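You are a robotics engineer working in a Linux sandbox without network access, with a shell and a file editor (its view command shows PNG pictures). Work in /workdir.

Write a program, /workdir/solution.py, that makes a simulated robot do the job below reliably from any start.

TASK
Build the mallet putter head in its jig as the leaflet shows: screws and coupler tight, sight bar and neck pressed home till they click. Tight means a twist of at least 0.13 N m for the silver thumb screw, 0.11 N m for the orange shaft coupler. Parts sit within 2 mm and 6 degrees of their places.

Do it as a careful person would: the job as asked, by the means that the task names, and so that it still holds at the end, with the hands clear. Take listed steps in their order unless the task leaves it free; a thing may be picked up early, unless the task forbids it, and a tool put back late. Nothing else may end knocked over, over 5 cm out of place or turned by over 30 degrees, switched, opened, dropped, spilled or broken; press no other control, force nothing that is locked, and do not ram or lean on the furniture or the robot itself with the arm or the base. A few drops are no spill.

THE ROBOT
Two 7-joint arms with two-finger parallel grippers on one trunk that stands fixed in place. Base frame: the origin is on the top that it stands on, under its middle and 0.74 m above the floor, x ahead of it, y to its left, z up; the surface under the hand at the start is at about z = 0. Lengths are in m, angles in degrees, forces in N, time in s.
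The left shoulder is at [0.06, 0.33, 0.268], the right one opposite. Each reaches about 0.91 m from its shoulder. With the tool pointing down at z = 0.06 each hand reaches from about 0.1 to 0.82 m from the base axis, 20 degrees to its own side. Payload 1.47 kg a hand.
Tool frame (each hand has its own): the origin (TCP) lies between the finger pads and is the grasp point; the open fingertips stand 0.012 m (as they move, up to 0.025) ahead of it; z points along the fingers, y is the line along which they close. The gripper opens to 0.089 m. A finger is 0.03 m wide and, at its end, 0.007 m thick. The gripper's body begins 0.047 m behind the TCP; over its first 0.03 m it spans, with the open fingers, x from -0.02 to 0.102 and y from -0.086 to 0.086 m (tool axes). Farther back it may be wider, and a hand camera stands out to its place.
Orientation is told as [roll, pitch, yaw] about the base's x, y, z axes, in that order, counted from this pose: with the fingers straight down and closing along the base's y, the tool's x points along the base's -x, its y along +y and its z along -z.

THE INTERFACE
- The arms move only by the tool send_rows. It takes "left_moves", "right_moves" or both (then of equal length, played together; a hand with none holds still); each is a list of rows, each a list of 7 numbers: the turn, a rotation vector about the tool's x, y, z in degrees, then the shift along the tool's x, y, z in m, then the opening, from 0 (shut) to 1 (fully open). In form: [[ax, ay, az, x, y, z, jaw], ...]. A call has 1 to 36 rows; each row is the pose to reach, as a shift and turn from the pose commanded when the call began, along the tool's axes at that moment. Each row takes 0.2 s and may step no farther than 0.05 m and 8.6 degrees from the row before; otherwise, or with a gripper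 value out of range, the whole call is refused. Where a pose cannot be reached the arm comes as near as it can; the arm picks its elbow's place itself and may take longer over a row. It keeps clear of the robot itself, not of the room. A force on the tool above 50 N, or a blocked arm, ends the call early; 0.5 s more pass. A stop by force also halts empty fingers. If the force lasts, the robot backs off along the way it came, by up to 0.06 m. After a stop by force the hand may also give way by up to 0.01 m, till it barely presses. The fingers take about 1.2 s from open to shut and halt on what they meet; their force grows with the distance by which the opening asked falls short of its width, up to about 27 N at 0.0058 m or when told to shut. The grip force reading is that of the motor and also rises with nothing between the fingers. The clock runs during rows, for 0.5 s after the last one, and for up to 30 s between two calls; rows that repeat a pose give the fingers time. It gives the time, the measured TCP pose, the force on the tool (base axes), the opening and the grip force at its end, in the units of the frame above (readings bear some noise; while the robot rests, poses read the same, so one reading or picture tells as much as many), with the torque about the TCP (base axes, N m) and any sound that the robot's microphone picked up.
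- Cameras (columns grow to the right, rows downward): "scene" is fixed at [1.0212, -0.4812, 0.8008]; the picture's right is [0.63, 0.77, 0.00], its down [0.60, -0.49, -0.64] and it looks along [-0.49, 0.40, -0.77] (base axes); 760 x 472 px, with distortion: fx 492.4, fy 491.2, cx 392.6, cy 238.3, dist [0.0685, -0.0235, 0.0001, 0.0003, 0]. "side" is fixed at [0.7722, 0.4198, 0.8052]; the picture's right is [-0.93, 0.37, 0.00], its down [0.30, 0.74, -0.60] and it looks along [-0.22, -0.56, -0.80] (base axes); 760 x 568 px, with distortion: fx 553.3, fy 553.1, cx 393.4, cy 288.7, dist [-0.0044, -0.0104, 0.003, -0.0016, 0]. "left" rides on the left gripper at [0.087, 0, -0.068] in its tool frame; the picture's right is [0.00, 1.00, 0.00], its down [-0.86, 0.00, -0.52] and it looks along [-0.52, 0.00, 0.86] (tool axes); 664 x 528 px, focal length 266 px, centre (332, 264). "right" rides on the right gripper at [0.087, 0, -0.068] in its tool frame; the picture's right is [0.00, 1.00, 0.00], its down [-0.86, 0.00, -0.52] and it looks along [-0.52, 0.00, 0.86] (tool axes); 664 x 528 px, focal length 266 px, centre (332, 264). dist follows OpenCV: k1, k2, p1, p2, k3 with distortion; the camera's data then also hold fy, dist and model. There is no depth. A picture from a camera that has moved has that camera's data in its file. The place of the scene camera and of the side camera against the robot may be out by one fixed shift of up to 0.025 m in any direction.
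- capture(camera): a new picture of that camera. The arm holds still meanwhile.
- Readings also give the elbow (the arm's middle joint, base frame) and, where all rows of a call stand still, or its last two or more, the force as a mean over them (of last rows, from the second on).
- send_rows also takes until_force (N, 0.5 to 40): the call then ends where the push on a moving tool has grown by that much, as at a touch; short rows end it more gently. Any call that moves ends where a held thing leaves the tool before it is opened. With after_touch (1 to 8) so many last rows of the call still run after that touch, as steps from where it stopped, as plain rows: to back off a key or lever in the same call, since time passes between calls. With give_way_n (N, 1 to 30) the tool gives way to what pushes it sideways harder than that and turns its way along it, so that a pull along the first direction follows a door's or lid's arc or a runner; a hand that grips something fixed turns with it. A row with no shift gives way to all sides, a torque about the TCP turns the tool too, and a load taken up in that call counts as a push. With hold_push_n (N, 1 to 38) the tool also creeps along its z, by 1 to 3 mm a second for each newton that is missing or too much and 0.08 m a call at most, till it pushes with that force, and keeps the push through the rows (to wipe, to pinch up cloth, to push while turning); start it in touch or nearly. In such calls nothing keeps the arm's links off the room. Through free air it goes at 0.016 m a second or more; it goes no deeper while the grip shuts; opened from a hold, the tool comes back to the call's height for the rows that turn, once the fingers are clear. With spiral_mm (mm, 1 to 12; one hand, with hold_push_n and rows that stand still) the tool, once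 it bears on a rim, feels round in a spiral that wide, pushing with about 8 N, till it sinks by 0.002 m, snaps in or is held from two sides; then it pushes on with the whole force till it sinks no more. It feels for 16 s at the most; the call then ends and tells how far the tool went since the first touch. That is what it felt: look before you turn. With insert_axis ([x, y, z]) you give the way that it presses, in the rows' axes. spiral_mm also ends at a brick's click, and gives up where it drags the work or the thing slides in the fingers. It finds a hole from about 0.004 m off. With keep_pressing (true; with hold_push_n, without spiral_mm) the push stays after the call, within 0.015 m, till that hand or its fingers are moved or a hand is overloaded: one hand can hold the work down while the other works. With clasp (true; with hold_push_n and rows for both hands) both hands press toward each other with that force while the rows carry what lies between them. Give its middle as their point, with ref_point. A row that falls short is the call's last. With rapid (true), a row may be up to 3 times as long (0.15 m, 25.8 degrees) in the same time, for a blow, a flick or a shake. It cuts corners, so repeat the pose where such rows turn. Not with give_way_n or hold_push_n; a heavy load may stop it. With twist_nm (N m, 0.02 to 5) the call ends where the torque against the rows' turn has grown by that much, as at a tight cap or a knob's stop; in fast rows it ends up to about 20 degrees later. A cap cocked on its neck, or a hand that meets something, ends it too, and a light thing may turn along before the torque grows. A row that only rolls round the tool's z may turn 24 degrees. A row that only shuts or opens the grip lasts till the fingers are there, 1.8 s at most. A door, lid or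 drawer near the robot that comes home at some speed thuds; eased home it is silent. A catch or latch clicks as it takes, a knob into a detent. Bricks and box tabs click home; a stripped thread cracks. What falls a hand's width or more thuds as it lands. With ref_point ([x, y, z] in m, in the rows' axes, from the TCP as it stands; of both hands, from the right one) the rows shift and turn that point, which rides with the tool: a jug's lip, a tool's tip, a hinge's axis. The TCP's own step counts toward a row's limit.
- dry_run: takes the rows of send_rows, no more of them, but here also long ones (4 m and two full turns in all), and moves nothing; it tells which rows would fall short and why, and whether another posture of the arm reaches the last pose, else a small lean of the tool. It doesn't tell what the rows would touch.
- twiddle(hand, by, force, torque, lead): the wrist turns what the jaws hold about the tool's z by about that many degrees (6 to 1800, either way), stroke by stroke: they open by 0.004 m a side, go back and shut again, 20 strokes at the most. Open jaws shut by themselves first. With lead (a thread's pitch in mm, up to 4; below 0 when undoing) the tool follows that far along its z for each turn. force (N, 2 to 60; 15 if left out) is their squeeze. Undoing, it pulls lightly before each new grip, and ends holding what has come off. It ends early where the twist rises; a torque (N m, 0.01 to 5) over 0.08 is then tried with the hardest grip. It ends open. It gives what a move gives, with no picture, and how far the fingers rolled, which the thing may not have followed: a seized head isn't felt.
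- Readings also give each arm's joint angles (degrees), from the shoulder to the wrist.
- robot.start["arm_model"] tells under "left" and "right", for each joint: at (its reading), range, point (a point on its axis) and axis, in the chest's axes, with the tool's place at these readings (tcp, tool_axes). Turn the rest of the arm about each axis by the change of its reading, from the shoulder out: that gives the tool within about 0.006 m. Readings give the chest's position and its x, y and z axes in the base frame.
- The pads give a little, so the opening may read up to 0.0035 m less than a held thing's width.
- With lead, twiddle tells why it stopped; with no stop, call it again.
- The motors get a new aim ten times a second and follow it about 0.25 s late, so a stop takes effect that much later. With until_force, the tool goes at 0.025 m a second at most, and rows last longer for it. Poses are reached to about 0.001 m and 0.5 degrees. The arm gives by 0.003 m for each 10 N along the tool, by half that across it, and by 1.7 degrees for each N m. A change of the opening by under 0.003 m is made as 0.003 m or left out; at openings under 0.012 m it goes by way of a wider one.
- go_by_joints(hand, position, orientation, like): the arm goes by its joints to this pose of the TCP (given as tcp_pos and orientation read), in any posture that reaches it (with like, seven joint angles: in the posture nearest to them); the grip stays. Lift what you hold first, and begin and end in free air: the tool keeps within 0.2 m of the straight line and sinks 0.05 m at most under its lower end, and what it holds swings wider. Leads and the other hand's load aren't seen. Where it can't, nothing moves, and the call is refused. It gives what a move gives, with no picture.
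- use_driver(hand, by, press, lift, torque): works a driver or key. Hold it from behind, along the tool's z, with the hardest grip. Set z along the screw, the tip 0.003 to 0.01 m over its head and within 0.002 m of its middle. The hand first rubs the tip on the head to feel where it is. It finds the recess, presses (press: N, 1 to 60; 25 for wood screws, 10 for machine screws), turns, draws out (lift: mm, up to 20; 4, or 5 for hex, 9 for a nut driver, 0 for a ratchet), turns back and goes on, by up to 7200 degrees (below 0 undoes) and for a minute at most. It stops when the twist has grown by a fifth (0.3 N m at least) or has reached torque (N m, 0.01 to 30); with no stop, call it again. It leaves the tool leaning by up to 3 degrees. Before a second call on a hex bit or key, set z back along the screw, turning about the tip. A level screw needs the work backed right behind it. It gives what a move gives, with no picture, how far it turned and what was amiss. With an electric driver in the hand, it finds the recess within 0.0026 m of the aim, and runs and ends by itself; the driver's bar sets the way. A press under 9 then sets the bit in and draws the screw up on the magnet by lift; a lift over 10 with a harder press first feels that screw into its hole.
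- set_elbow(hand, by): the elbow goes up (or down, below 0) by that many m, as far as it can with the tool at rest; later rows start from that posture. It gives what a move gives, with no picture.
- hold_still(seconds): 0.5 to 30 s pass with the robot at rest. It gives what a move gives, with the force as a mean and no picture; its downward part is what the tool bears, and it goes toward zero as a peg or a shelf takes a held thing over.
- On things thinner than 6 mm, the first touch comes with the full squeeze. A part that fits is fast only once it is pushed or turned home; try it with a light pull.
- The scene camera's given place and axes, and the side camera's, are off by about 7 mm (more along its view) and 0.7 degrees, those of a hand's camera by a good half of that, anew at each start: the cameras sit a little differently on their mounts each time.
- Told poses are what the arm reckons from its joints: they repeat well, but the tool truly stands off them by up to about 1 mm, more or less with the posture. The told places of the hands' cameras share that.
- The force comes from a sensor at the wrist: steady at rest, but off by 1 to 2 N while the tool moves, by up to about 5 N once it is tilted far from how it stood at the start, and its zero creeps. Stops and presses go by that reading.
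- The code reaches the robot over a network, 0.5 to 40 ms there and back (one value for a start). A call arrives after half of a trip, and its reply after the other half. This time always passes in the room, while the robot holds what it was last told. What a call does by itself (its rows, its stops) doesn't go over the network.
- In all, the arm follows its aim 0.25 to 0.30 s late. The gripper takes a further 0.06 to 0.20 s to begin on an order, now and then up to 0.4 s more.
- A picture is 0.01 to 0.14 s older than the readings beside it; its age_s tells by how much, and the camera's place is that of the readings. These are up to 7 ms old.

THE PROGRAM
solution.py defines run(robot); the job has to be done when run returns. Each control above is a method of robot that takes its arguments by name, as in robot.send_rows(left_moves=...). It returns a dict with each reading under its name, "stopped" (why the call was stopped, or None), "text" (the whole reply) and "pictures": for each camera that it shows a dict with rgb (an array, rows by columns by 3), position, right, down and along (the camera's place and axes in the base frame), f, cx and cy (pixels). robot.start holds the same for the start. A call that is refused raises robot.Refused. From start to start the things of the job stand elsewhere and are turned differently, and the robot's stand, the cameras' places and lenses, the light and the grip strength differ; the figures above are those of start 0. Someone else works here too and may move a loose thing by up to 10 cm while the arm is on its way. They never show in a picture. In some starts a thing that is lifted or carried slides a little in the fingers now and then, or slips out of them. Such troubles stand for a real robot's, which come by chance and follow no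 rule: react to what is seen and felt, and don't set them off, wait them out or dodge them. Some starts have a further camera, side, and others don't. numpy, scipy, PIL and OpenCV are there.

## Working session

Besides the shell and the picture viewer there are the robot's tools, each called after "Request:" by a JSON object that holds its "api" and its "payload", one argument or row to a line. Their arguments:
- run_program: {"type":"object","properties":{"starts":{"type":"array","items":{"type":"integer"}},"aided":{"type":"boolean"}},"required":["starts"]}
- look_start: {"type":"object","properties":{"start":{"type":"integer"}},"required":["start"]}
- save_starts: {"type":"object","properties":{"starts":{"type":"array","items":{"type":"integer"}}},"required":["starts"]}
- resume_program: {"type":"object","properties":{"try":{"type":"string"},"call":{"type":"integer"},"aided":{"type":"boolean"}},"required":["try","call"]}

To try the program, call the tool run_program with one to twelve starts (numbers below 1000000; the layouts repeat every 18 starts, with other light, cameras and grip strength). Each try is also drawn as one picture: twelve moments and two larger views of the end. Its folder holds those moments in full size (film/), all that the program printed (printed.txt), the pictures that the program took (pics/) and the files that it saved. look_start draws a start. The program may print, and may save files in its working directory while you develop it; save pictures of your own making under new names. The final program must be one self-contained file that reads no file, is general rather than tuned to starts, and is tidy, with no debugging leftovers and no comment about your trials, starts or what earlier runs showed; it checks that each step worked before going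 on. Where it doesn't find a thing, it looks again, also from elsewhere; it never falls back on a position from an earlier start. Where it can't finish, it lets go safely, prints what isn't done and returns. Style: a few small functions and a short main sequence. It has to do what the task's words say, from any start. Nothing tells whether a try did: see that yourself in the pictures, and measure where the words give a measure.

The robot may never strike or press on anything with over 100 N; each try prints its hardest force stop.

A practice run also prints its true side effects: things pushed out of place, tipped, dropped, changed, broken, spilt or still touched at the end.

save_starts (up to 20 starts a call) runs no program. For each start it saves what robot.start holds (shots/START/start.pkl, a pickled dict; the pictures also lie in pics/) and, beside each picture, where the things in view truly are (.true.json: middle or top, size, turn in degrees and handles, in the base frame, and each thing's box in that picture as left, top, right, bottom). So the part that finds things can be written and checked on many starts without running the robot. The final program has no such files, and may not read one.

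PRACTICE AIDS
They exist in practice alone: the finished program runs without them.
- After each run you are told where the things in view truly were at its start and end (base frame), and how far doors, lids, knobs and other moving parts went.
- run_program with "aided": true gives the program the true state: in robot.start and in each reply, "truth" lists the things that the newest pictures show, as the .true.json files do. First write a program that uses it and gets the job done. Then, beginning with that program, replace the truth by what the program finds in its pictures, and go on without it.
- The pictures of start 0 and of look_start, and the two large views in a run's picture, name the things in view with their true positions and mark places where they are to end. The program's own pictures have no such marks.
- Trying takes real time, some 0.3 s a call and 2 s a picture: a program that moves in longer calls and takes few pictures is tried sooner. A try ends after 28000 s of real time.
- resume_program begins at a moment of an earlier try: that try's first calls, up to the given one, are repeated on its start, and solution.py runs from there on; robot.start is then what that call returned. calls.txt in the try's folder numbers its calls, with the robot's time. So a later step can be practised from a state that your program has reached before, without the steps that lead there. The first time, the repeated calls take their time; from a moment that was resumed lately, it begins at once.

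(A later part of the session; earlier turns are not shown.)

Request:
{"api": "run_program", "payload": {
  "starts": [0,2,3,5,12,17]
}}

```text
start 0: the program ran to its end; ended at 849 s after 434 calls; force stops 0; side effects: none; picture: runs/011_start0/film.png
truly, at the start (base frame, m): gold putter weight middle [0.637, -0.423, 0.017], turned -144.0 degrees; gold putter weight middle [0.597, -0.428, 0.017], turned -12.0 degrees; blue putter weight middle [0.572, -0.28, 0.017], turned 167.0 degrees; blue putter weight middle [0.535, -0.424, 0.017], turned -112.0 degrees; white face insert middle [0.617, -0.274, 0.017], turned 91.0 degrees; red damper strip middle [0.499, -0.451, 0.017], turned -82.0 degrees; green crown plate middle [0.492, -0.19, 0.02], turned 31.0 degrees; black ferrule middle [0.486, 0.22, 0.018], turned -176.0 degrees; silver thumb screw middle [0.624, 0.211, 0.019], turned 130.0 degrees; silver thumb screw middle [0.532, 0.067, 0.019], turned 38.0 degrees; white sight bar middle [0.576, 0.14, 0.015], turned -86.0 degrees; gray putter neck middle [0.517, 0.165, 0.05], turned 90.0 degrees; orange shaft coupler middle [0.671, 0.238, 0.009], turned 160.0 degrees; putter leaflet middle [0.245, -0.021, 0.133], turned 103.0 degrees; putter weight board middle [0.561, -0.32, 0.008], turned 91.0 degrees; putter neck board middle [0.55, 0.165, 0.012], turned 90.0 degrees
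truly, at the end (base frame, m): gold putter weight middle [0.542, -0.1, 0.023], turned -155.0 degrees; gold putter weight middle [0.542, -0.019, 0.023], turned -12.0 degrees; blue putter weight middle [0.499, -0.043, 0.023], turned -142.0 degrees; blue putter weight middle [0.499, -0.077, 0.023], turned -148.0 degrees; white face insert middle [0.566, -0.06, 0.023], turned 90.0 degrees; red damper strip middle [0.556, -0.06, 0.023], turned 90.0 degrees; green crown plate middle [0.528, -0.059, 0.038], turned 90.0 degrees; black ferrule middle [0.574, -0.017, 0.078], turned -172.0 degrees; silver thumb screw middle [0.517, -0.095, 0.039], turned 161.0 degrees; silver thumb screw middle [0.517, -0.025, 0.039], turned -31.0 degrees; white sight bar middle [0.524, -0.059, 0.041], turned -90.0 degrees; gray putter neck middle [0.568, -0.017, 0.058], turned 90.0 degrees; orange shaft coupler middle [0.675, 0.165, 0.009], turned 158.0 degrees; putter weight board middle [0.561, -0.32, 0.008], turned 91.0 degrees; putter neck board middle [0.549, 0.165, 0.012], turned 90.0 degrees; mallet head middle [0.527, -0.06, 0.023], turned 90.0 degrees
FAILED the thumb screw did not get tight
FAILED the fingers missed the coupler

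start 2: the program ran to its end; ended at 1533 s after 527 calls; force stops 0; side effects: none; picture: runs/011_start2/film.png
truly, at the start (base frame, m): gold putter weight middle [0.562, -0.299, 0.017], turned 64.0 degrees; gold putter weight middle [0.502, -0.293, 0.017], turned 154.0 degrees; blue putter weight middle [0.459, -0.317, 0.008], turned -101.0 degrees; blue putter weight middle [0.618, -0.291, 0.017], turned -23.0 degrees; white face insert middle [0.585, -0.099, 0.017], turned -102.0 degrees; red damper strip middle [0.48, -0.029, 0.008], turned 2.0 degrees; green crown plate middle [0.513, -0.113, 0.023], turned 92.0 degrees; black ferrule middle [0.483, 0.217, 0.018], turned 7.0 degrees; silver thumb screw middle [0.535, 0.358, 0.019], turned -41.0 degrees; silver thumb screw middle [0.503, 0.191, 0.01], turned 56.0 degrees; white sight bar middle [0.498, 0.408, 0.015], turned 70.0 degrees; gray putter neck middle [0.52, 0.311, 0.05], turned 89.0 degrees; orange shaft coupler middle [0.497, 0.364, 0.019], turned -99.0 degrees; putter leaflet middle [0.241, 0.073, 0.133], turned 91.0 degrees; putter weight board middle [0.547, -0.179, 0.008], turned 92.0 degrees; mallet head middle [0.527, 0.09, 0.023], turned 90.0 degrees
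truly, at the end (base frame, m): gold putter weight middle [0.543, 0.131, 0.023], turned 61.0 degrees; gold putter weight middle [0.542, 0.051, 0.023], turned 153.0 degrees; blue putter weight middle [0.499, 0.108, 0.023], turned -75.0 degrees; blue putter weight middle [0.499, 0.074, 0.023], turned -74.0 degrees; white face insert middle [0.567, 0.091, 0.023], turned 90.0 degrees; red damper strip middle [0.556, 0.091, 0.023], turned 90.0 degrees; green crown plate middle [0.528, 0.091, 0.038], turned 89.0 degrees; black ferrule middle [0.574, 0.134, 0.078], turned -125.0 degrees; silver thumb screw middle [0.518, 0.126, 0.039], turned -27.0 degrees; silver thumb screw middle [0.517, 0.056, 0.039], turned 22.0 degrees; white sight bar middle [0.525, 0.091, 0.041], turned 88.0 degrees; gray putter neck middle [0.568, 0.133, 0.058], turned 90.0 degrees; orange shaft coupler middle [0.573, 0.134, 0.104], turned 67.0 degrees; putter weight board middle [0.547, -0.179, 0.008], turned 92.0 degrees; putter neck board middle [0.553, 0.31, 0.012], turned 89.0 degrees; mallet head middle [0.527, 0.091, 0.023], turned 90.0 degrees
FAILED the thumb screw did not get tight
FAILED the coupler did not get tight

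start 3: the program ran to its end; ended at 1433 s after 500 calls; force stops 0; side effects: none; picture: runs/011_start3/film.png
truly, at the start (base frame, m): gold putter weight middle [0.456, -0.27, 0.008], turned 36.0 degrees; gold putter weight middle [0.474, -0.341, 0.017], turned 52.0 degrees; blue putter weight middle [0.526, -0.326, 0.017], turned -38.0 degrees; blue putter weight middle [0.676, -0.231, 0.008], turned 59.0 degrees; white face insert middle [0.613, -0.374, 0.008], turned -27.0 degrees; red damper strip middle [0.622, -0.306, 0.017], turned -167.0 degrees; green crown plate middle [0.503, -0.142, 0.023], turned -120.0 degrees; black ferrule middle [0.593, 0.351, 0.018], turned 27.0 degrees; silver thumb screw middle [0.487, 0.172, 0.019], turned -47.0 degrees; silver thumb screw middle [0.619, 0.2, 0.019], turned 102.0 degrees; white sight bar middle [0.493, 0.375, 0.006], turned -82.0 degrees; gray putter neck middle [0.506, 0.246, 0.05], turned 98.0 degrees; orange shaft coupler middle [0.59, 0.159, 0.019], turned 142.0 degrees; putter neck board middle [0.539, 0.251, 0.012], turned 98.0 degrees; putter leaflet middle [0.261, 0.069, 0.133], turned 100.0 degrees; mallet head middle [0.527, 0.04, 0.023], turned 90.0 degrees
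truly, at the end (base frame, m): gold putter weight middle [0.543, 0.081, 0.023], turned 25.0 degrees; gold putter weight middle [0.543, 0.0, 0.023], turned 42.0 degrees; blue putter weight middle [0.5, 0.057, 0.023], turned 6.0 degrees; blue putter weight middle [0.5, 0.023, 0.023], turned 5.0 degrees; white face insert middle [0.567, 0.041, 0.023], turned -90.0 degrees; red damper strip middle [0.557, 0.041, 0.023], turned 90.0 degrees; green crown plate middle [0.528, 0.041, 0.038], turned 90.0 degrees; black ferrule middle [0.574, 0.084, 0.078], turned -32.0 degrees; silver thumb screw middle [0.518, 0.005, 0.039], turned -30.0 degrees; silver thumb screw middle [0.518, 0.075, 0.039], turned 138.0 degrees; white sight bar middle [0.525, 0.041, 0.041], turned -90.0 degrees; gray putter neck middle [0.568, 0.083, 0.058], turned 90.0 degrees; orange shaft coupler middle [0.573, 0.082, 0.104], turned -157.0 degrees; putter weight board middle [0.558, -0.215, 0.008], turned 90.0 degrees; putter neck board middle [0.539, 0.251, 0.012], turned 98.0 degrees; mallet head middle [0.528, 0.04, 0.023], turned 90.0 degrees
FAILED the thumb screw did not get tight
FAILED the thumb screw did not get tight
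FAILED the coupler did not get tight

start 5: the program ran to its end; ended at 1134 s after 511 calls; force stops 0; side effects: none; picture: runs/011_start5/film.png
truly, at the start (base frame, m): gold putter weight middle [0.43, -0.093, 0.017], turned 6.0 degrees; gold putter weight middle [0.57, -0.235, 0.017], turned 133.0 degrees; blue putter weight middle [0.444, -0.278, 0.008], turned 175.0 degrees; blue putter weight middle [0.422, -0.203, 0.017], turned 112.0 degrees; white face insert middle [0.613, -0.118, 0.008], turned -73.0 degrees; red damper strip middle [0.542, -0.116, 0.017], turned -90.0 degrees; green crown plate middle [0.438, 0.008, 0.021], turned -75.0 degrees; black ferrule middle [0.524, 0.474, 0.007], turned 172.0 degrees; silver thumb screw middle [0.447, 0.525, 0.01], turned 66.0 degrees; silver thumb screw middle [0.551, 0.295, 0.019], turned 32.0 degrees; white sight bar middle [0.572, 0.375, 0.015], turned -27.0 degrees; gray putter neck middle [0.465, 0.361, 0.05], turned 81.0 degrees; orange shaft coupler middle [0.475, 0.403, 0.018], turned 164.0 degrees; putter leaflet middle [0.226, 0.02, 0.133], turned 99.0 degrees; mallet head middle [0.477, 0.14, 0.023], turned 90.0 degrees; putter jig middle [0.48, 0.14, 0.01], turned 90.0 degrees
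truly, at the end (base frame, m): gold putter weight middle [0.491, 0.181, 0.023], turned -33.0 degrees; gold putter weight middle [0.493, 0.1, 0.023], turned 134.0 degrees; blue putter weight middle [0.449, 0.122, 0.023], turned -54.0 degrees; blue putter weight middle [0.448, 0.156, 0.023], turned 158.0 degrees; white face insert middle [0.516, 0.141, 0.023], turned -89.0 degrees; red damper strip middle [0.536, -0.116, 0.012], turned -90.0 degrees; green crown plate middle [0.477, 0.14, 0.038], turned 92.0 degrees; black ferrule middle [0.522, 0.184, 0.078], turned 112.0 degrees; silver thumb screw middle [0.467, 0.105, 0.039], turned 123.0 degrees; silver thumb screw middle [0.466, 0.175, 0.039], turned -39.0 degrees; white sight bar middle [0.474, 0.14, 0.041], turned -88.0 degrees; gray putter neck middle [0.517, 0.184, 0.058], turned 90.0 degrees; orange shaft coupler middle [0.539, 0.166, 0.025], turned -173.0 degrees; putter weight board middle [0.5, -0.12, 0.008], turned 90.0 degrees; putter neck board middle [0.498, 0.356, 0.012], turned 81.0 degrees; putter leaflet middle [0.226, 0.02, 0.133], turned 99.0 degrees
FAILED the right hand did not get where it was to go
FAILED the thumb screw did not get tight
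FAILED the thumb screw did not get tight
FAILED the right hand did not get where it was to go

start 12: the program ran to its end; ended at 426 s after 264 calls; force stops 0; side effects: none; picture: runs/011_start12/film.png
truly, at the start (base frame, m): gold putter weight middle [0.653, -0.185, 0.008], turned 89.0 degrees; gold putter weight middle [0.584, -0.272, 0.017], turned -137.0 degrees; blue putter weight middle [0.454, -0.203, 0.008], turned 88.0 degrees; blue putter weight middle [0.583, -0.308, 0.017], turned -168.0 degrees; white face insert middle [0.606, -0.183, 0.017], turned 88.0 degrees; red damper strip middle [0.467, -0.375, 0.003], turned -175.0 degrees; green crown plate middle [0.507, -0.103, 0.021], turned -148.0 degrees; black ferrule middle [0.645, 0.237, 0.007], turned 91.0 degrees; silver thumb screw middle [0.507, 0.321, 0.019], turned 139.0 degrees; silver thumb screw middle [0.487, 0.206, 0.019], turned -123.0 degrees; white sight bar middle [0.623, 0.307, 0.015], turned 177.0 degrees; gray putter neck middle [0.517, 0.265, 0.05], turned 90.0 degrees; orange shaft coupler middle [0.484, 0.142, 0.009], turned -79.0 degrees; putter weight board middle [0.548, -0.226, 0.008], turned 88.0 degrees; putter leaflet middle [0.243, 0.059, 0.133], turned 79.0 degrees; mallet head middle [0.527, 0.04, 0.023], turned 90.0 degrees
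truly, at the end (base frame, m): gold putter weight middle [0.632, -0.144, 0.017], turned 125.0 degrees; gold putter weight middle [0.542, 0.08, 0.023], turned -163.0 degrees; blue putter weight middle [0.499, 0.056, 0.023], turned -161.0 degrees; blue putter weight middle [0.499, 0.022, 0.023], turned 143.0 degrees; white face insert middle [0.566, 0.04, 0.023], turned 90.0 degrees; red damper strip middle [0.556, 0.04, 0.023], turned -89.0 degrees; green crown plate middle [0.528, 0.04, 0.038], turned 90.0 degrees; black ferrule middle [0.645, 0.237, 0.007], turned 91.0 degrees; silver thumb screw middle [0.507, 0.321, 0.019], turned 139.0 degrees; silver thumb screw middle [0.487, 0.206, 0.019], turned -123.0 degrees; white sight bar middle [0.623, 0.307, 0.015], turned 177.0 degrees; gray putter neck middle [0.517, 0.265, 0.05], turned 90.0 degrees; orange shaft coupler middle [0.484, 0.142, 0.009], turned -79.0 degrees; putter weight board middle [0.548, -0.226, 0.008], turned 88.0 degrees; putter neck board middle [0.55, 0.265, 0.012], turned 90.0 degrees; mallet head middle [0.527, 0.04, 0.023], turned 90.0 degrees
FAILED the right hand did not get where it was to go
FAILED the crown did not go in

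start 17: the program crashed; ended at 652 s after 339 calls; force stops 0; side effects: none; picture: runs/011_start17/film.png
truly, at the start (base frame, m): gold putter weight middle [0.418, -0.224, 0.017], turned 65.0 degrees; gold putter weight middle [0.618, -0.336, 0.008], turned -101.0 degrees; blue putter weight middle [0.594, -0.146, 0.008], turned -80.0 degrees; blue putter weight middle [0.525, -0.373, 0.008], turned 180.0 degrees; white face insert middle [0.595, -0.228, 0.004], turned 91.0 degrees; red damper strip middle [0.408, -0.361, 0.008], turned -95.0 degrees; green crown plate middle [0.467, -0.122, 0.022], turned -136.0 degrees; black ferrule middle [0.42, 0.175, 0.009], turned -59.0 degrees; silver thumb screw middle [0.578, 0.2, 0.019], turned 142.0 degrees; silver thumb screw middle [0.497, 0.204, 0.019], turned 148.0 degrees; white sight bar middle [0.57, 0.298, 0.015], turned 60.0 degrees; gray putter neck middle [0.475, 0.247, 0.05], turned 93.0 degrees; orange shaft coupler middle [0.548, 0.342, 0.018], turned -154.0 degrees; putter neck board middle [0.509, 0.249, 0.012], turned 93.0 degrees; mallet head middle [0.477, 0.04, 0.023], turned 90.0 degrees; putter jig middle [0.48, 0.04, 0.01], turned 90.0 degrees
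truly, at the end (base frame, m): gold putter weight middle [0.492, 0.0, 0.023], turned 64.0 degrees; gold putter weight middle [0.491, 0.08, 0.023], turned -129.0 degrees; blue putter weight middle [0.448, 0.057, 0.023], turned -81.0 degrees; blue putter weight middle [0.448, 0.023, 0.023], turned -74.0 degrees; white face insert middle [0.516, 0.04, 0.023], turned -90.0 degrees; red damper strip middle [0.505, 0.04, 0.023], turned 90.0 degrees; green crown plate middle [0.477, 0.04, 0.038], turned 90.0 degrees; black ferrule middle [0.42, 0.175, 0.009], turned -59.0 degrees; silver thumb screw middle [0.467, 0.005, 0.039], turned 162.0 degrees; silver thumb screw middle [0.497, 0.204, 0.019], turned 148.0 degrees; white sight bar middle [0.57, 0.298, 0.015], turned 60.0 degrees; gray putter neck middle [0.475, 0.247, 0.05], turned 93.0 degrees; orange shaft coupler middle [0.548, 0.342, 0.018], turned -154.0 degrees; mallet head middle [0.476, 0.04, 0.023], turned 90.0 degrees; putter jig middle [0.48, 0.04, 0.01], turned 90.0 degrees; putter weight board middle [0.5, -0.22, 0.008], turned 90.0 degrees
Traceback (most recent call last):
  File "solution.py", line 1221, in run
    try: job.assemble(part)
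         ~~~~~~~~~~~~^^^^^^
  File "solution.py", line 1175, in g
    r=f(*a,**k)
  File "solution.py", line 1139, in assemble
    hand = self.fetch(part)
  File "solution.py", line 1058, in fetch
    hand, second = self.pick_up(part)
                   ~~~~~~~~~~~~^^^^^^
  File "solution.py", line 1175, in g
    r=f(*a,**k)
  File "solution.py", line 991, in pick_up
    hand = self.hand_for(part)
  File "solution.py", line 886, in hand_for
    tools = [upright(at, 0) for at in (part.centre, moved(part.seat, part.shape.centre))]
                                       ^^^^^^^^^^^
  File "solution.py", line 282, in centre
    return moved(self.T, self.shape.centre)
  File "solution.py", line 48, in moved
    return points @ T[:3, :3].T + T[:3, 3]
                    ~^^^^^^^^
TypeError: 'NoneType' object is not subscriptable
```

```bash
cd /workdir; ls; ls src dev runs; wc -l src/*
```

```text
dev
pics
runs
shots
solution.py
src
start0
v
dev:
ba0.py
ba1.py
base0.py
base1.py
build.sh
c1.py
d1.py
d2.py
f1.py
f2.py
found10.pkl
found11.pkl
found12.pkl
found14.pkl
found16.pkl
found17.pkl
found3.pkl
found4.pkl
found5.pkl
found7.pkl
found9.pkl
g1.py
g2.py
g3.py
g4.py
g5.py
gt.pkl
harness.py
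m_run.py
m_survey.py
m_t1.py
m_t2.py
m_t3.py
mont.py
mounts.pkl
p1.py
par.sh
rv.py
t.py
tk.py

runs:
002_start0
003_start0
004_start2
005_start12
005_start16
005_start17
006_start10
006_start11
006_start14
006_start3
006_start4
006_start5
006_start7
006_start9
007_start0
008_start0
008_start2
009_start0
009_start2
010_start0
011_start0
011_start12
011_start17
011_start2
011_start3
011_start5

src:
a_head.py
b_shape.py
c_models.py
c_things.py
d_vision.py
e_hand.py
f_find.py
g_grip.py
h_job.py
   67 src/a_head.py
  126 src/b_shape.py
   60 src/c_models.py
   78 src/c_things.py
  164 src/d_vision.py
  115 src/e_hand.py
  144 src/f_find.py
  105 src/g_grip.py
  291 src/h_job.py
 1150 total
```

```bash
cd /workdir; cat src/a_head.py src/b_shape.py src/c_models.py src/c_things.py
```

```text
"""Builds the mallet putter head in its jig.

Every thing has a small solid model whose edges are fitted to the hand cameras' pictures. A part that lies on its
side or upside down is turned by passing it from hand to hand. Lengths are in mm, angles in degrees, and poses are
4 x 4 matrices in the base frame unless a name says otherwise.
"""
import collections
import copy
import functools
import itertools
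import operator
import re

import cv2
import numpy as np
from scipy.spatial.transform import Rotation

inv, norm, first = np.linalg.inv, np.linalg.norm, operator.itemgetter(0)


class Failed(Exception):
    """A step that did not work."""


# ---------------------------------------------------------------------------------------------------------- poses

def pose(at=(0, 0, 0), turn=(0, 0, 0)):
    """The pose with this origin and rotation vector."""
    T = np.eye(4)
    T[:3, :3] = cv2.Rodrigues(np.radians(np.array(turn, float)))[0]
    T[:3, 3] = at
    return T


def shift(x=0.0, y=0.0, z=0.0):
    return pose((x, y, z))


def spin(x=0.0, y=0.0, z=0.0):
    return pose(turn=(x, y, z))


def turn_of(T):
    return Rotation.from_matrix(T[:3, :3]).as_rotvec(degrees=True)


def moved(T, points):
    return points @ T[:3, :3].T + T[:3, 3]


def placed(T, at):
    """The same orientation with its origin somewhere else."""
    T = T.copy()
    T[:3, 3] = at
    return T


def unit(v):
    return v / (norm(v, axis=-1, keepdims=True) + 1e-12)


def angle(a, b):
    return np.degrees(np.arccos(np.clip(unit(np.asarray(a, float)) @ unit(np.asarray(b, float)), -1, 1)))


DOWN = spin(y=180)


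# --------------------------------------------------------------------------------------------------------- shapes

def disc(diameter, x=0.0, y=0.0):
    a = np.radians(np.arange(0, 360, 9))
    return np.c_[x + diameter / 2 * np.cos(a), y + diameter / 2 * np.sin(a)]


def rect(x0, x1, y0, y1):
    return np.array([(x0, y0), (x1, y0), (x1, y1), (x0, y1)], float)


def box(length, width, x=0.0, y=0.0):
    return rect(x - length / 2, x + length / 2, y - width / 2, y + width / 2)


def rounded(outline, radius):
    """An anticlockwise outline with its outer corners rounded."""
    outline, points = np.array(outline, float), []
    for a, b, c in zip(np.roll(outline, 1, 0), outline, np.roll(outline, -1, 0)):
        start = np.arctan2(*(b - a)[::-1]) - np.pi / 2
        sweep = (np.arctan2(*(c - b)[::-1]) - np.pi / 2 - start) % (2 * np.pi)
        arc = start + np.linspace(0, sweep, 7)
        centre = b - radius / np.cos(sweep / 2) * np.array([np.cos(arc[3]), np.sin(arc[3])])
        points += list(centre + radius * np.c_[np.cos(arc), np.sin(arc)]) if sweep < np.pi else [b]
    return np.array(points)


def prism_edges(outline, z0, z1, step):
    """Samples of an upright prism's edges as rows of point, direction, two face normals and a 'smooth' flag."""
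    rows, up = [], np.array([0, 0, 1.0])
    corners = np.c_[outline, np.zeros(len(outline))]
    sides = np.roll(corners, -1, 0) - corners
    normals = np.cross(unit(sides), up)
    ends = np.cumsum(norm(sides, axis=1))
    for s in np.arange(step / 2, ends[-1], step):
        k = np.searchsorted(ends, s)
        point = corners[k] + sides[k] - unit(sides[k]) * (ends[k] - s)
        rows += [[*(point + up * z), *unit(sides[k]), *normals[k], *(up * way), 0] for z, way in ((z0, -1), (z1, 1))]
    count = int((z1 - z0) / step + 0.5)
    for corner, before, after in zip(corners, np.roll(normals, 1, 0), normals):
        for z in z0 + (np.arange(count) + 0.5) * (z1 - z0) / max(count, 1):
            rows.append([*(corner + up * z), *up, *before, *after, before @ after > 0.9])
    return np.array(rows)


def line(start, end, normal):
    """Edge samples of a line that is drawn on a flat face."""
    along = np.subtract(end, start)
    points = np.linspace(start, end, int(norm(along) / 1.5))
    return [[*point, *unit(along), *normal, *normal, 0, *normal] for point in points]


def ring(diameter, z):
    """Edge samples of a line that runs round a cylinder."""
    return [[x * diameter / 2, y * diameter / 2, z, -y, x, 0, x, y, 0, x, y, 0, 0, x, y, 0] for x, y in disc(2)]


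class Shape:
    """Upright prisms (outline, z0, z1) less the cuts, with lines marked on them and bevelled edges."""
    CELL = 0.5

    def __init__(self, solids, cuts=(), marks=(), step=1.5, matched=60, bevel=0.0):
        corners = np.array([(*p, z) for outline, *zs in solids for p in outline for z in zs])
        self.low, self.high = corners.min(0), corners.max(0)
        self.centre, self.radius = (self.low + self.high) / 2, norm(self.high - self.low) / 2
        self.corners, self.matched = corners, matched
        self.cells = np.zeros(np.ceil((self.high - self.low) / self.CELL).astype(int) + 4, bool)
        for fill, prisms in ((True, solids), (False, cuts)):
            for prism in prisms:
                self._paint(fill, *prism)
        rows = [self._real_edges(prism_edges(*prism, step)) for prism in (*solids, *cuts)]
        rows = np.vstack(rows + list(marks))
        self.points, self.along, self.face1, self.face2, self.smooth, self.out = np.split(rows, [3, 6, 9, 12, 13], 1)
        self.smooth = self.smooth[:, 0] > 0
        self.lifted = self.points + 0.5 * self.out
        self.points -= 0.7 * bevel * self.out * ((self.face1 * self.out).sum(1, keepdims=True) < 0.9)
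        inner = self.cells.copy()
        for axis, way in itertools.product(range(3), (-1, 1)):
            inner &= np.roll(self.cells, way, axis)
        skin = (np.argwhere(self.cells & ~inner) - 1.5) * self.CELL + self.low
        skin = skin[np.unique(np.floor(skin / 1.5) @ [1e6, 1e3, 1], return_index=True)[1]]
        self.skin = np.vstack([skin, self.points[~self.smooth]])

    def _paint(self, fill, outline, z0, z1):
        mask = np.zeros((self.cells.shape[0] * 4, self.cells.shape[1] * 4), np.uint8)
        cv2.fillPoly(mask, [np.int32(((outline - self.low[:2]) / self.CELL + 2) * 4)[:, ::-1].copy()], 1)
        k0, k1 = (max(round((z - self.low[2]) / self.CELL) + 2, 0) for z in (z0, z1))
        self.cells[mask[2::4, 2::4] > 0, k0:k1] = fill

    def _real_edges(self, rows):
        """Keeps the samples that lie on an edge of the whole solid, and adds the direction in which air lies."""
        point, _, a, b, smooth = np.split(rows, [3, 6, 9, 12], 1)
        ways = np.array([a + b, a - b, b - a, -a - b])
        free = ~self.holds(point + 0.8 * ways)
        out = (ways * free[..., None]).sum(0)
        real = np.where(smooth[:, 0] > 0, free[0] & ~free[3], free.sum(0) % 2 == 1)
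        return np.c_[rows, np.where(smooth > 0, a, unit(out))][real]

    def holds(self, points):
        index = np.clip((points - self.low) / self.CELL + 2, 0, np.array(self.cells.shape) - 1).astype(int)
        return self.cells[index[..., 0], index[..., 1], index[..., 2]]

    def hides(self, points, eye):
        """Which of these points the solid hides from the eye, all in the shape's own frame."""
        ways = unit(eye - points)
        nearest = ((self.centre - points) * ways).sum(1)
        test = np.flatnonzero(norm(points + ways * nearest[:, None] - self.centre, axis=1) < self.radius)
        enter = np.maximum(nearest[test] - self.radius, 0)
        steps = enter[:, None] + np.linspace(0.15, 1, 20) ** 2 * min(2 * self.radius, 80)
        hidden = np.zeros(len(points), bool)
        hidden[test] = self.holds(points[test, None] + ways[test, None] * steps[..., None]).any(1)
        return hidden

    def seen_from(self, eye):
        """The indices of the edge samples that show from a point of the shape's own frame."""
        ways = eye - self.points
        front1, front2 = (ways * self.face1).sum(1) > 0, (ways * self.face2).sum(1) > 0
        index = np.flatnonzero(np.where(self.smooth, front1 != front2, (unit(ways) * self.out).sum(1) > -0.7))
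        return index[~self.hides(self.lifted[index], eye)]

    @functools.cache
    def few_seen(self, way):
        """A fixed number of the edge samples that show from this direction."""
        index = self.seen_from(self.centre + 250 * unit(np.array(way)))
        return index[np.linspace(0, len(index) - 1, self.matched).astype(int)]

# The jig's frame lies on the table under its middle, with x toward the putter's face.
TOP = 31
HEAD = [(40, -54), (40, 54), (-9.7, 54), (-46, 31.1), (-46, -31.1), (-9.7, -54)]
BLUE_POCKETS, GOLD_POCKETS = ((-31, -17), (-31, 17)), ((12, -40), (12, 40))
SCREW_HOLES, PINS = ((-13, -35), (-13, 35)), ((-40.6, 0), (31, -43))
JIG = Shape([(rounded(rect(-69.9, 69.9, -84.9, 84.9), 8), 0, 10.4), (rounded(rect(-58, 58, -69, 69), 5), 10.4, 20),
             (rounded(HEAD, 5) * 0.997, 20, TOP), *((disc(3.6, *at), TOP, 35) for at in PINS)],
            [*((disc(17.5, *at), 14, TOP) for at in BLUE_POCKETS + GOLD_POCKETS),
             *((disc(5.6, *at), 14, TOP) for at in SCREW_HOLES), (rect(40, 60, -32, 32), 10.4, 20),
             (rect(22.55, 28.95, -29.9, 29.9), 14, TOP), (rect(31.3, 37.8, -29.9, 29.9), 14, TOP),
             (rect(37, 41, -25.1, 25.1), 14, TOP), (rect(26.3, 35.7, 37.3, 48.7), 14, TOP)], step=2,
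            matched=150)

WEIGHT_BOARD = Shape([(box(169.4, 269.4), 0, 9), (box(89.5, 89.5, -20, -40), 9, 13.5),
                      *((box(55, 7.5, -32.7, y), 9, 16) for y in (42, 92)),
                      *((box(20.5, 73.5, 56.4, y), 9, 13) for y in (-45, 45))],
                     [(box(7, 60, 55.5, y), 9, 13) for y in (-45, 45)], step=2, matched=120)
NECK_BOARD = Shape([(box(149.3, 199.3), 0, 9), *((box(24, 24, x, -70), 9, 20) for x in (-30, 40)),
                    (box(28, 28, -40), 9, 24), (box(40, 6.5, 40), 9, 14), *((disc(7, x, 65), 9, 21) for x in (-34.5, 41))],
                   [(box(9.4, 11.4, -40), 10, 24)], step=2, matched=120)

# A part's frame lies in its underside, with the jig's axes when the part is in its place.
INSERT = Shape([(box(5, 58), 0, 16), (rect(2.5, 5.5, -24.4, 24.4), 0, 16)], bevel=0.2)
DAMPER = Shape([(box(5, 58), 0, 16)], bevel=0.2)
WEIGHT = Shape([(disc(15.8), 0, 16)], step=1, bevel=0.9)
CROWN = Shape([(rounded(HEAD, 5) * 0.998, 0, 3.8), (rect(-28, 16, -5.8, 5.8), 3.8, 12)],
              [(rect(22.4, 45, 33.4, 60), 0, 3.8), *((disc(6, *at), 0, 3.8) for at in SCREW_HOLES + PINS)], matched=80)
SCREW = Shape([(disc(4.5), 0, 9), (disc(9.6), 9, 18.4), (disc(19.4), 18.4, 26.5)], step=1, matched=80, bevel=0.3)
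BAR = Shape([(box(50, 18), 0, 12)], [(box(45, 12.6), 0, 9)], matched=80, bevel=0.3,
            marks=[line((-22, y, 12), (22, y, 12), (0, 0, 1)) for y in (-0.9, 0.9)])
NECK = Shape([(box(8, 10), 0, 13), (box(11.5, 13.4), 13, 38), (rect(-5.75, 18.4, -6.7, 6.7), 38, 46),
              (disc(14.6, 12), 46, 50.6), (disc(8.6, 12), 50.6, 69), (disc(7.9, 12), 69, 79)], step=1, matched=80)
FERRULE = Shape([(disc(14.6), 0, 18)], [(disc(9.8), 0, 18)], step=1, bevel=0.3,
                marks=[ring(14.6, z) for z in (3.6, 14.4)])
COUPLER = Shape([(disc(14.2), 0, 16), (disc(19), 16, 33.7)], [(disc(8.6), 0, 12)], step=1, matched=80, bevel=0.3)

# The open fingers as their own camera sees them, in the tool's frame turned about its x.
FINGERS = Shape([(rounded(rect(-half, half, back, tip), 2.5), *sorted((side * y0, side * y1))) for side in (-1, 1)
                 for half, back, tip, y0, y1 in ((14.6, -26.5, 10.1, 44.75, 46.7), (16, -6.9, 10.4, 46.7, 51.4))], step=0.7)
OPEN = 88.7
MOUNT = placed(spin(y=-31.15) @ spin(z=90), (87, 0, -68))


def fingertip(opening):
    """How far the fingertips stand ahead of the TCP."""
    return np.sqrt(55 ** 2 - (opening / 2 - 9) ** 2) - 29.7


@functools.cache
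def gripper_boxes(opening, shut=OPEN):
    """The gripper as boxes in the tool's frame: fingers on their way to shut, links, body, wrist and camera."""
    y, inner, tip = opening / 2, min(opening, shut) / 2, fingertip(min(opening, shut))
    finger = [[(-15.5, inner, tip - 18), (15.5, y + 7, tip)], [(-15.5, inner, tip - 40), (15.5, y + 9, tip - 18)],
              [(-17, y + 3, tip - 58), (17, y + 22, tip - 36)], [(-12, y, -80), (12, 0.45 * y + 66, tip - 54)]]
    mirrored = [[(x0, -y1, z0), (x1, -y0, z1)] for (x0, y0, z0), (x1, y1, z1) in finger]
    body = [[(-26, -52, -80), (26, 52, -47)], [(-58, -52, -160), (60, 52, -76)], [(-55, -55, -300), (55, 55, -150)],
            [(55, -22, -112), (112, 22, -56)]]
    return np.array(finger + mirrored + body, float)



# --------------------------------------------------------------------------------------------------------- things

# A colour is the middle and the spread of log(red / green), log(green / blue) and log(brightness), against the table.
BLUE, GOLD = ((-0.7, -0.6, -0.7), (0.4, 0.4, 1.5)), ((0.22, 0.9, -0.5), (0.25, 0.4, 1.5))
RED, ORANGE = ((0.83, 0.12, -0.8), (0.35, 0.2, 1.5)), ((0.75, 0.62, -0.6), (0.3, 0.3, 1.5))
GREEN, BLACK = ((-0.5, 0.27, -1), (0.3, 0.25, 1.5)), ((0.03, 0.1, -1.3), (0.2, 0.4, 0.6))
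WHITE, SILVER = ((0, 0, 0.3), (0.12, 0.13, 0.6)), ((0, 0.02, -0.2), (0.12, 0.15, 0.8))
WOOD, GREY = ((0.12, 0.21, 0), (0.1, 0.09, 1)), ((0.05, 0.08, -0.8), (0.12, 0.17, 0.4))
AS_IS, X, Y = np.eye(4), np.array([1.0, 0, 0]), np.array([0, 1.0, 0])
ROLLS = [spin(z=a) for a in range(0, 360, 15)]
ROLLS_AND_FLIPS = ROLLS + [roll @ pose((0, 0, 0), (0, 180, 0)) for roll in ROLLS]


class Thing:
    """Something on the table; T is its pose, or None as long as that is not known."""
    holds = ()

    def __init__(self, name, shape, colour, rests=(AS_IS,)):
        self.name, self.shape, self.colour, self.rests, self.T = name, shape, colour, rests, None

    @property
    def skin(self):
        return moved(self.T, self.shape.skin)

    @property
    def centre(self):
        return moved(self.T, self.shape.centre)


class Part(Thing):
    """A loose thing that goes to a seat on its base.

    A hold is (closing axis, width, point between the pads); only the first one lets a hand put the part in.
    The part meets the rim of its seat at the height 'rim' above it and slides down to the height 'catch'. From there
    it is pressed till it clicks, or turned to a torque if it has one.
    """

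    def __init__(self, name, shape, colour, rests, symmetries, holds, base, seat, rim, catch=0.0, torque=0.0):
        super().__init__(name, shape, colour, rests)
        self.symmetries = [pose(shape.centre) @ turn @ pose(-shape.centre) for turn in symmetries]
        self.holds, self.base, self.offset, self.rim, self.catch, self.torque = holds, base, seat, rim, catch, torque

    @property
    def seat(self):
        return self.base.T @ pose(self.offset)


def leaning(rests, axis, leans=(0, 15)):
    return [pose(turn=axis * lean) @ rest for lean in leans for rest in rests]


def make_things():
    """The jig, the two boards, and the parts in the leaflet's order."""
    jig, round_rests, half_turn = Thing('jig', JIG, SILVER), (AS_IS, spin(y=90)), (AS_IS, spin(z=180))
    insert = Part('face insert', INSERT, WHITE, leaning((*round_rests, spin(y=-90)), X, (0, 15, -15)),
                  (AS_IS, spin(x=180)), [(X, 8, (1.5, 0, 13)), (Y, 58, (0, 0, 8))], jig, (34.55, 0, 15), 16)
    damper = Part('damper', DAMPER, RED, leaning(round_rests, X), (*half_turn, spin(x=180), spin(y=180)),
                  [(X, 5, (0, 0, 13)), (Y, 58, (0, 0, 8))], jig, (25.75, 0, 15), 16)
    weights = [Part(name, WEIGHT, colour, round_rests, ROLLS_AND_FLIPS, [(Y, 16, (0, 0, 13))], jig, (*at, 15), 16)
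               for name, colour, pockets in (('blue weight', BLUE, BLUE_POCKETS), ('gold weight', GOLD, GOLD_POCKETS))
               for at in pockets]
    crown = Part('crown', CROWN, GREEN, [AS_IS] + [inv(roll) @ spin(x=11) @ roll for roll in ROLLS[::3]], [AS_IS],
                 [(Y, 12, (-4, 0, 10.5))], jig, (0, 0, TOP), 4)
    screws = [Part('thumb screw', SCREW, SILVER, [spin(y=a) for a in (0, 67, 97, 180)], ROLLS,
                   [(Y, 19.4, (0, 0, 23.3)), (Y, 9.6, (0, 0, 12))], jig, (*at, 26), 9, 5.5, 0.13)
              for at in SCREW_HOLES]
    bar = Part('sight bar', BAR, WHITE, leaning((AS_IS, spin(x=90), spin(x=180)), Y), half_turn,
               [(Y, 18, (0, 0, 8)), (X, 50, (0, 0, 6))], crown, (-6, 0, 4), 8, 2)
    neck = Part('neck', NECK, GREY, (AS_IS, spin(x=90), spin(x=-90)), [AS_IS],
                [(Y, 13.6, (-3, 0, 39)), (X, 11.5, (0, 0, 20))], jig, (31, 43, 18.3), 13, 2)
    ferrule = Part('ferrule', FERRULE, BLACK, round_rests, ROLLS_AND_FLIPS,
                   [(Y, 14.6, (0, 0, 14))], neck, (12, 0, 50.6), 28.4)
    coupler = Part('coupler', COUPLER, ORANGE, [spin(y=a) for a in (0, 75, 90, 107, 180)], ROLLS,
                   [(Y, 19, (0, 0, 22)), (Y, 14.2, (0, 0, 9))], neck, (12, 0, 68.6), 10.4, 6, 0.11)
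    return [jig, Thing('weight board', WEIGHT_BOARD, WOOD), Thing('neck board', NECK_BOARD, WOOD),
            insert, damper, *weights, crown, *screws, bar, neck, ferrule, coupler]
```

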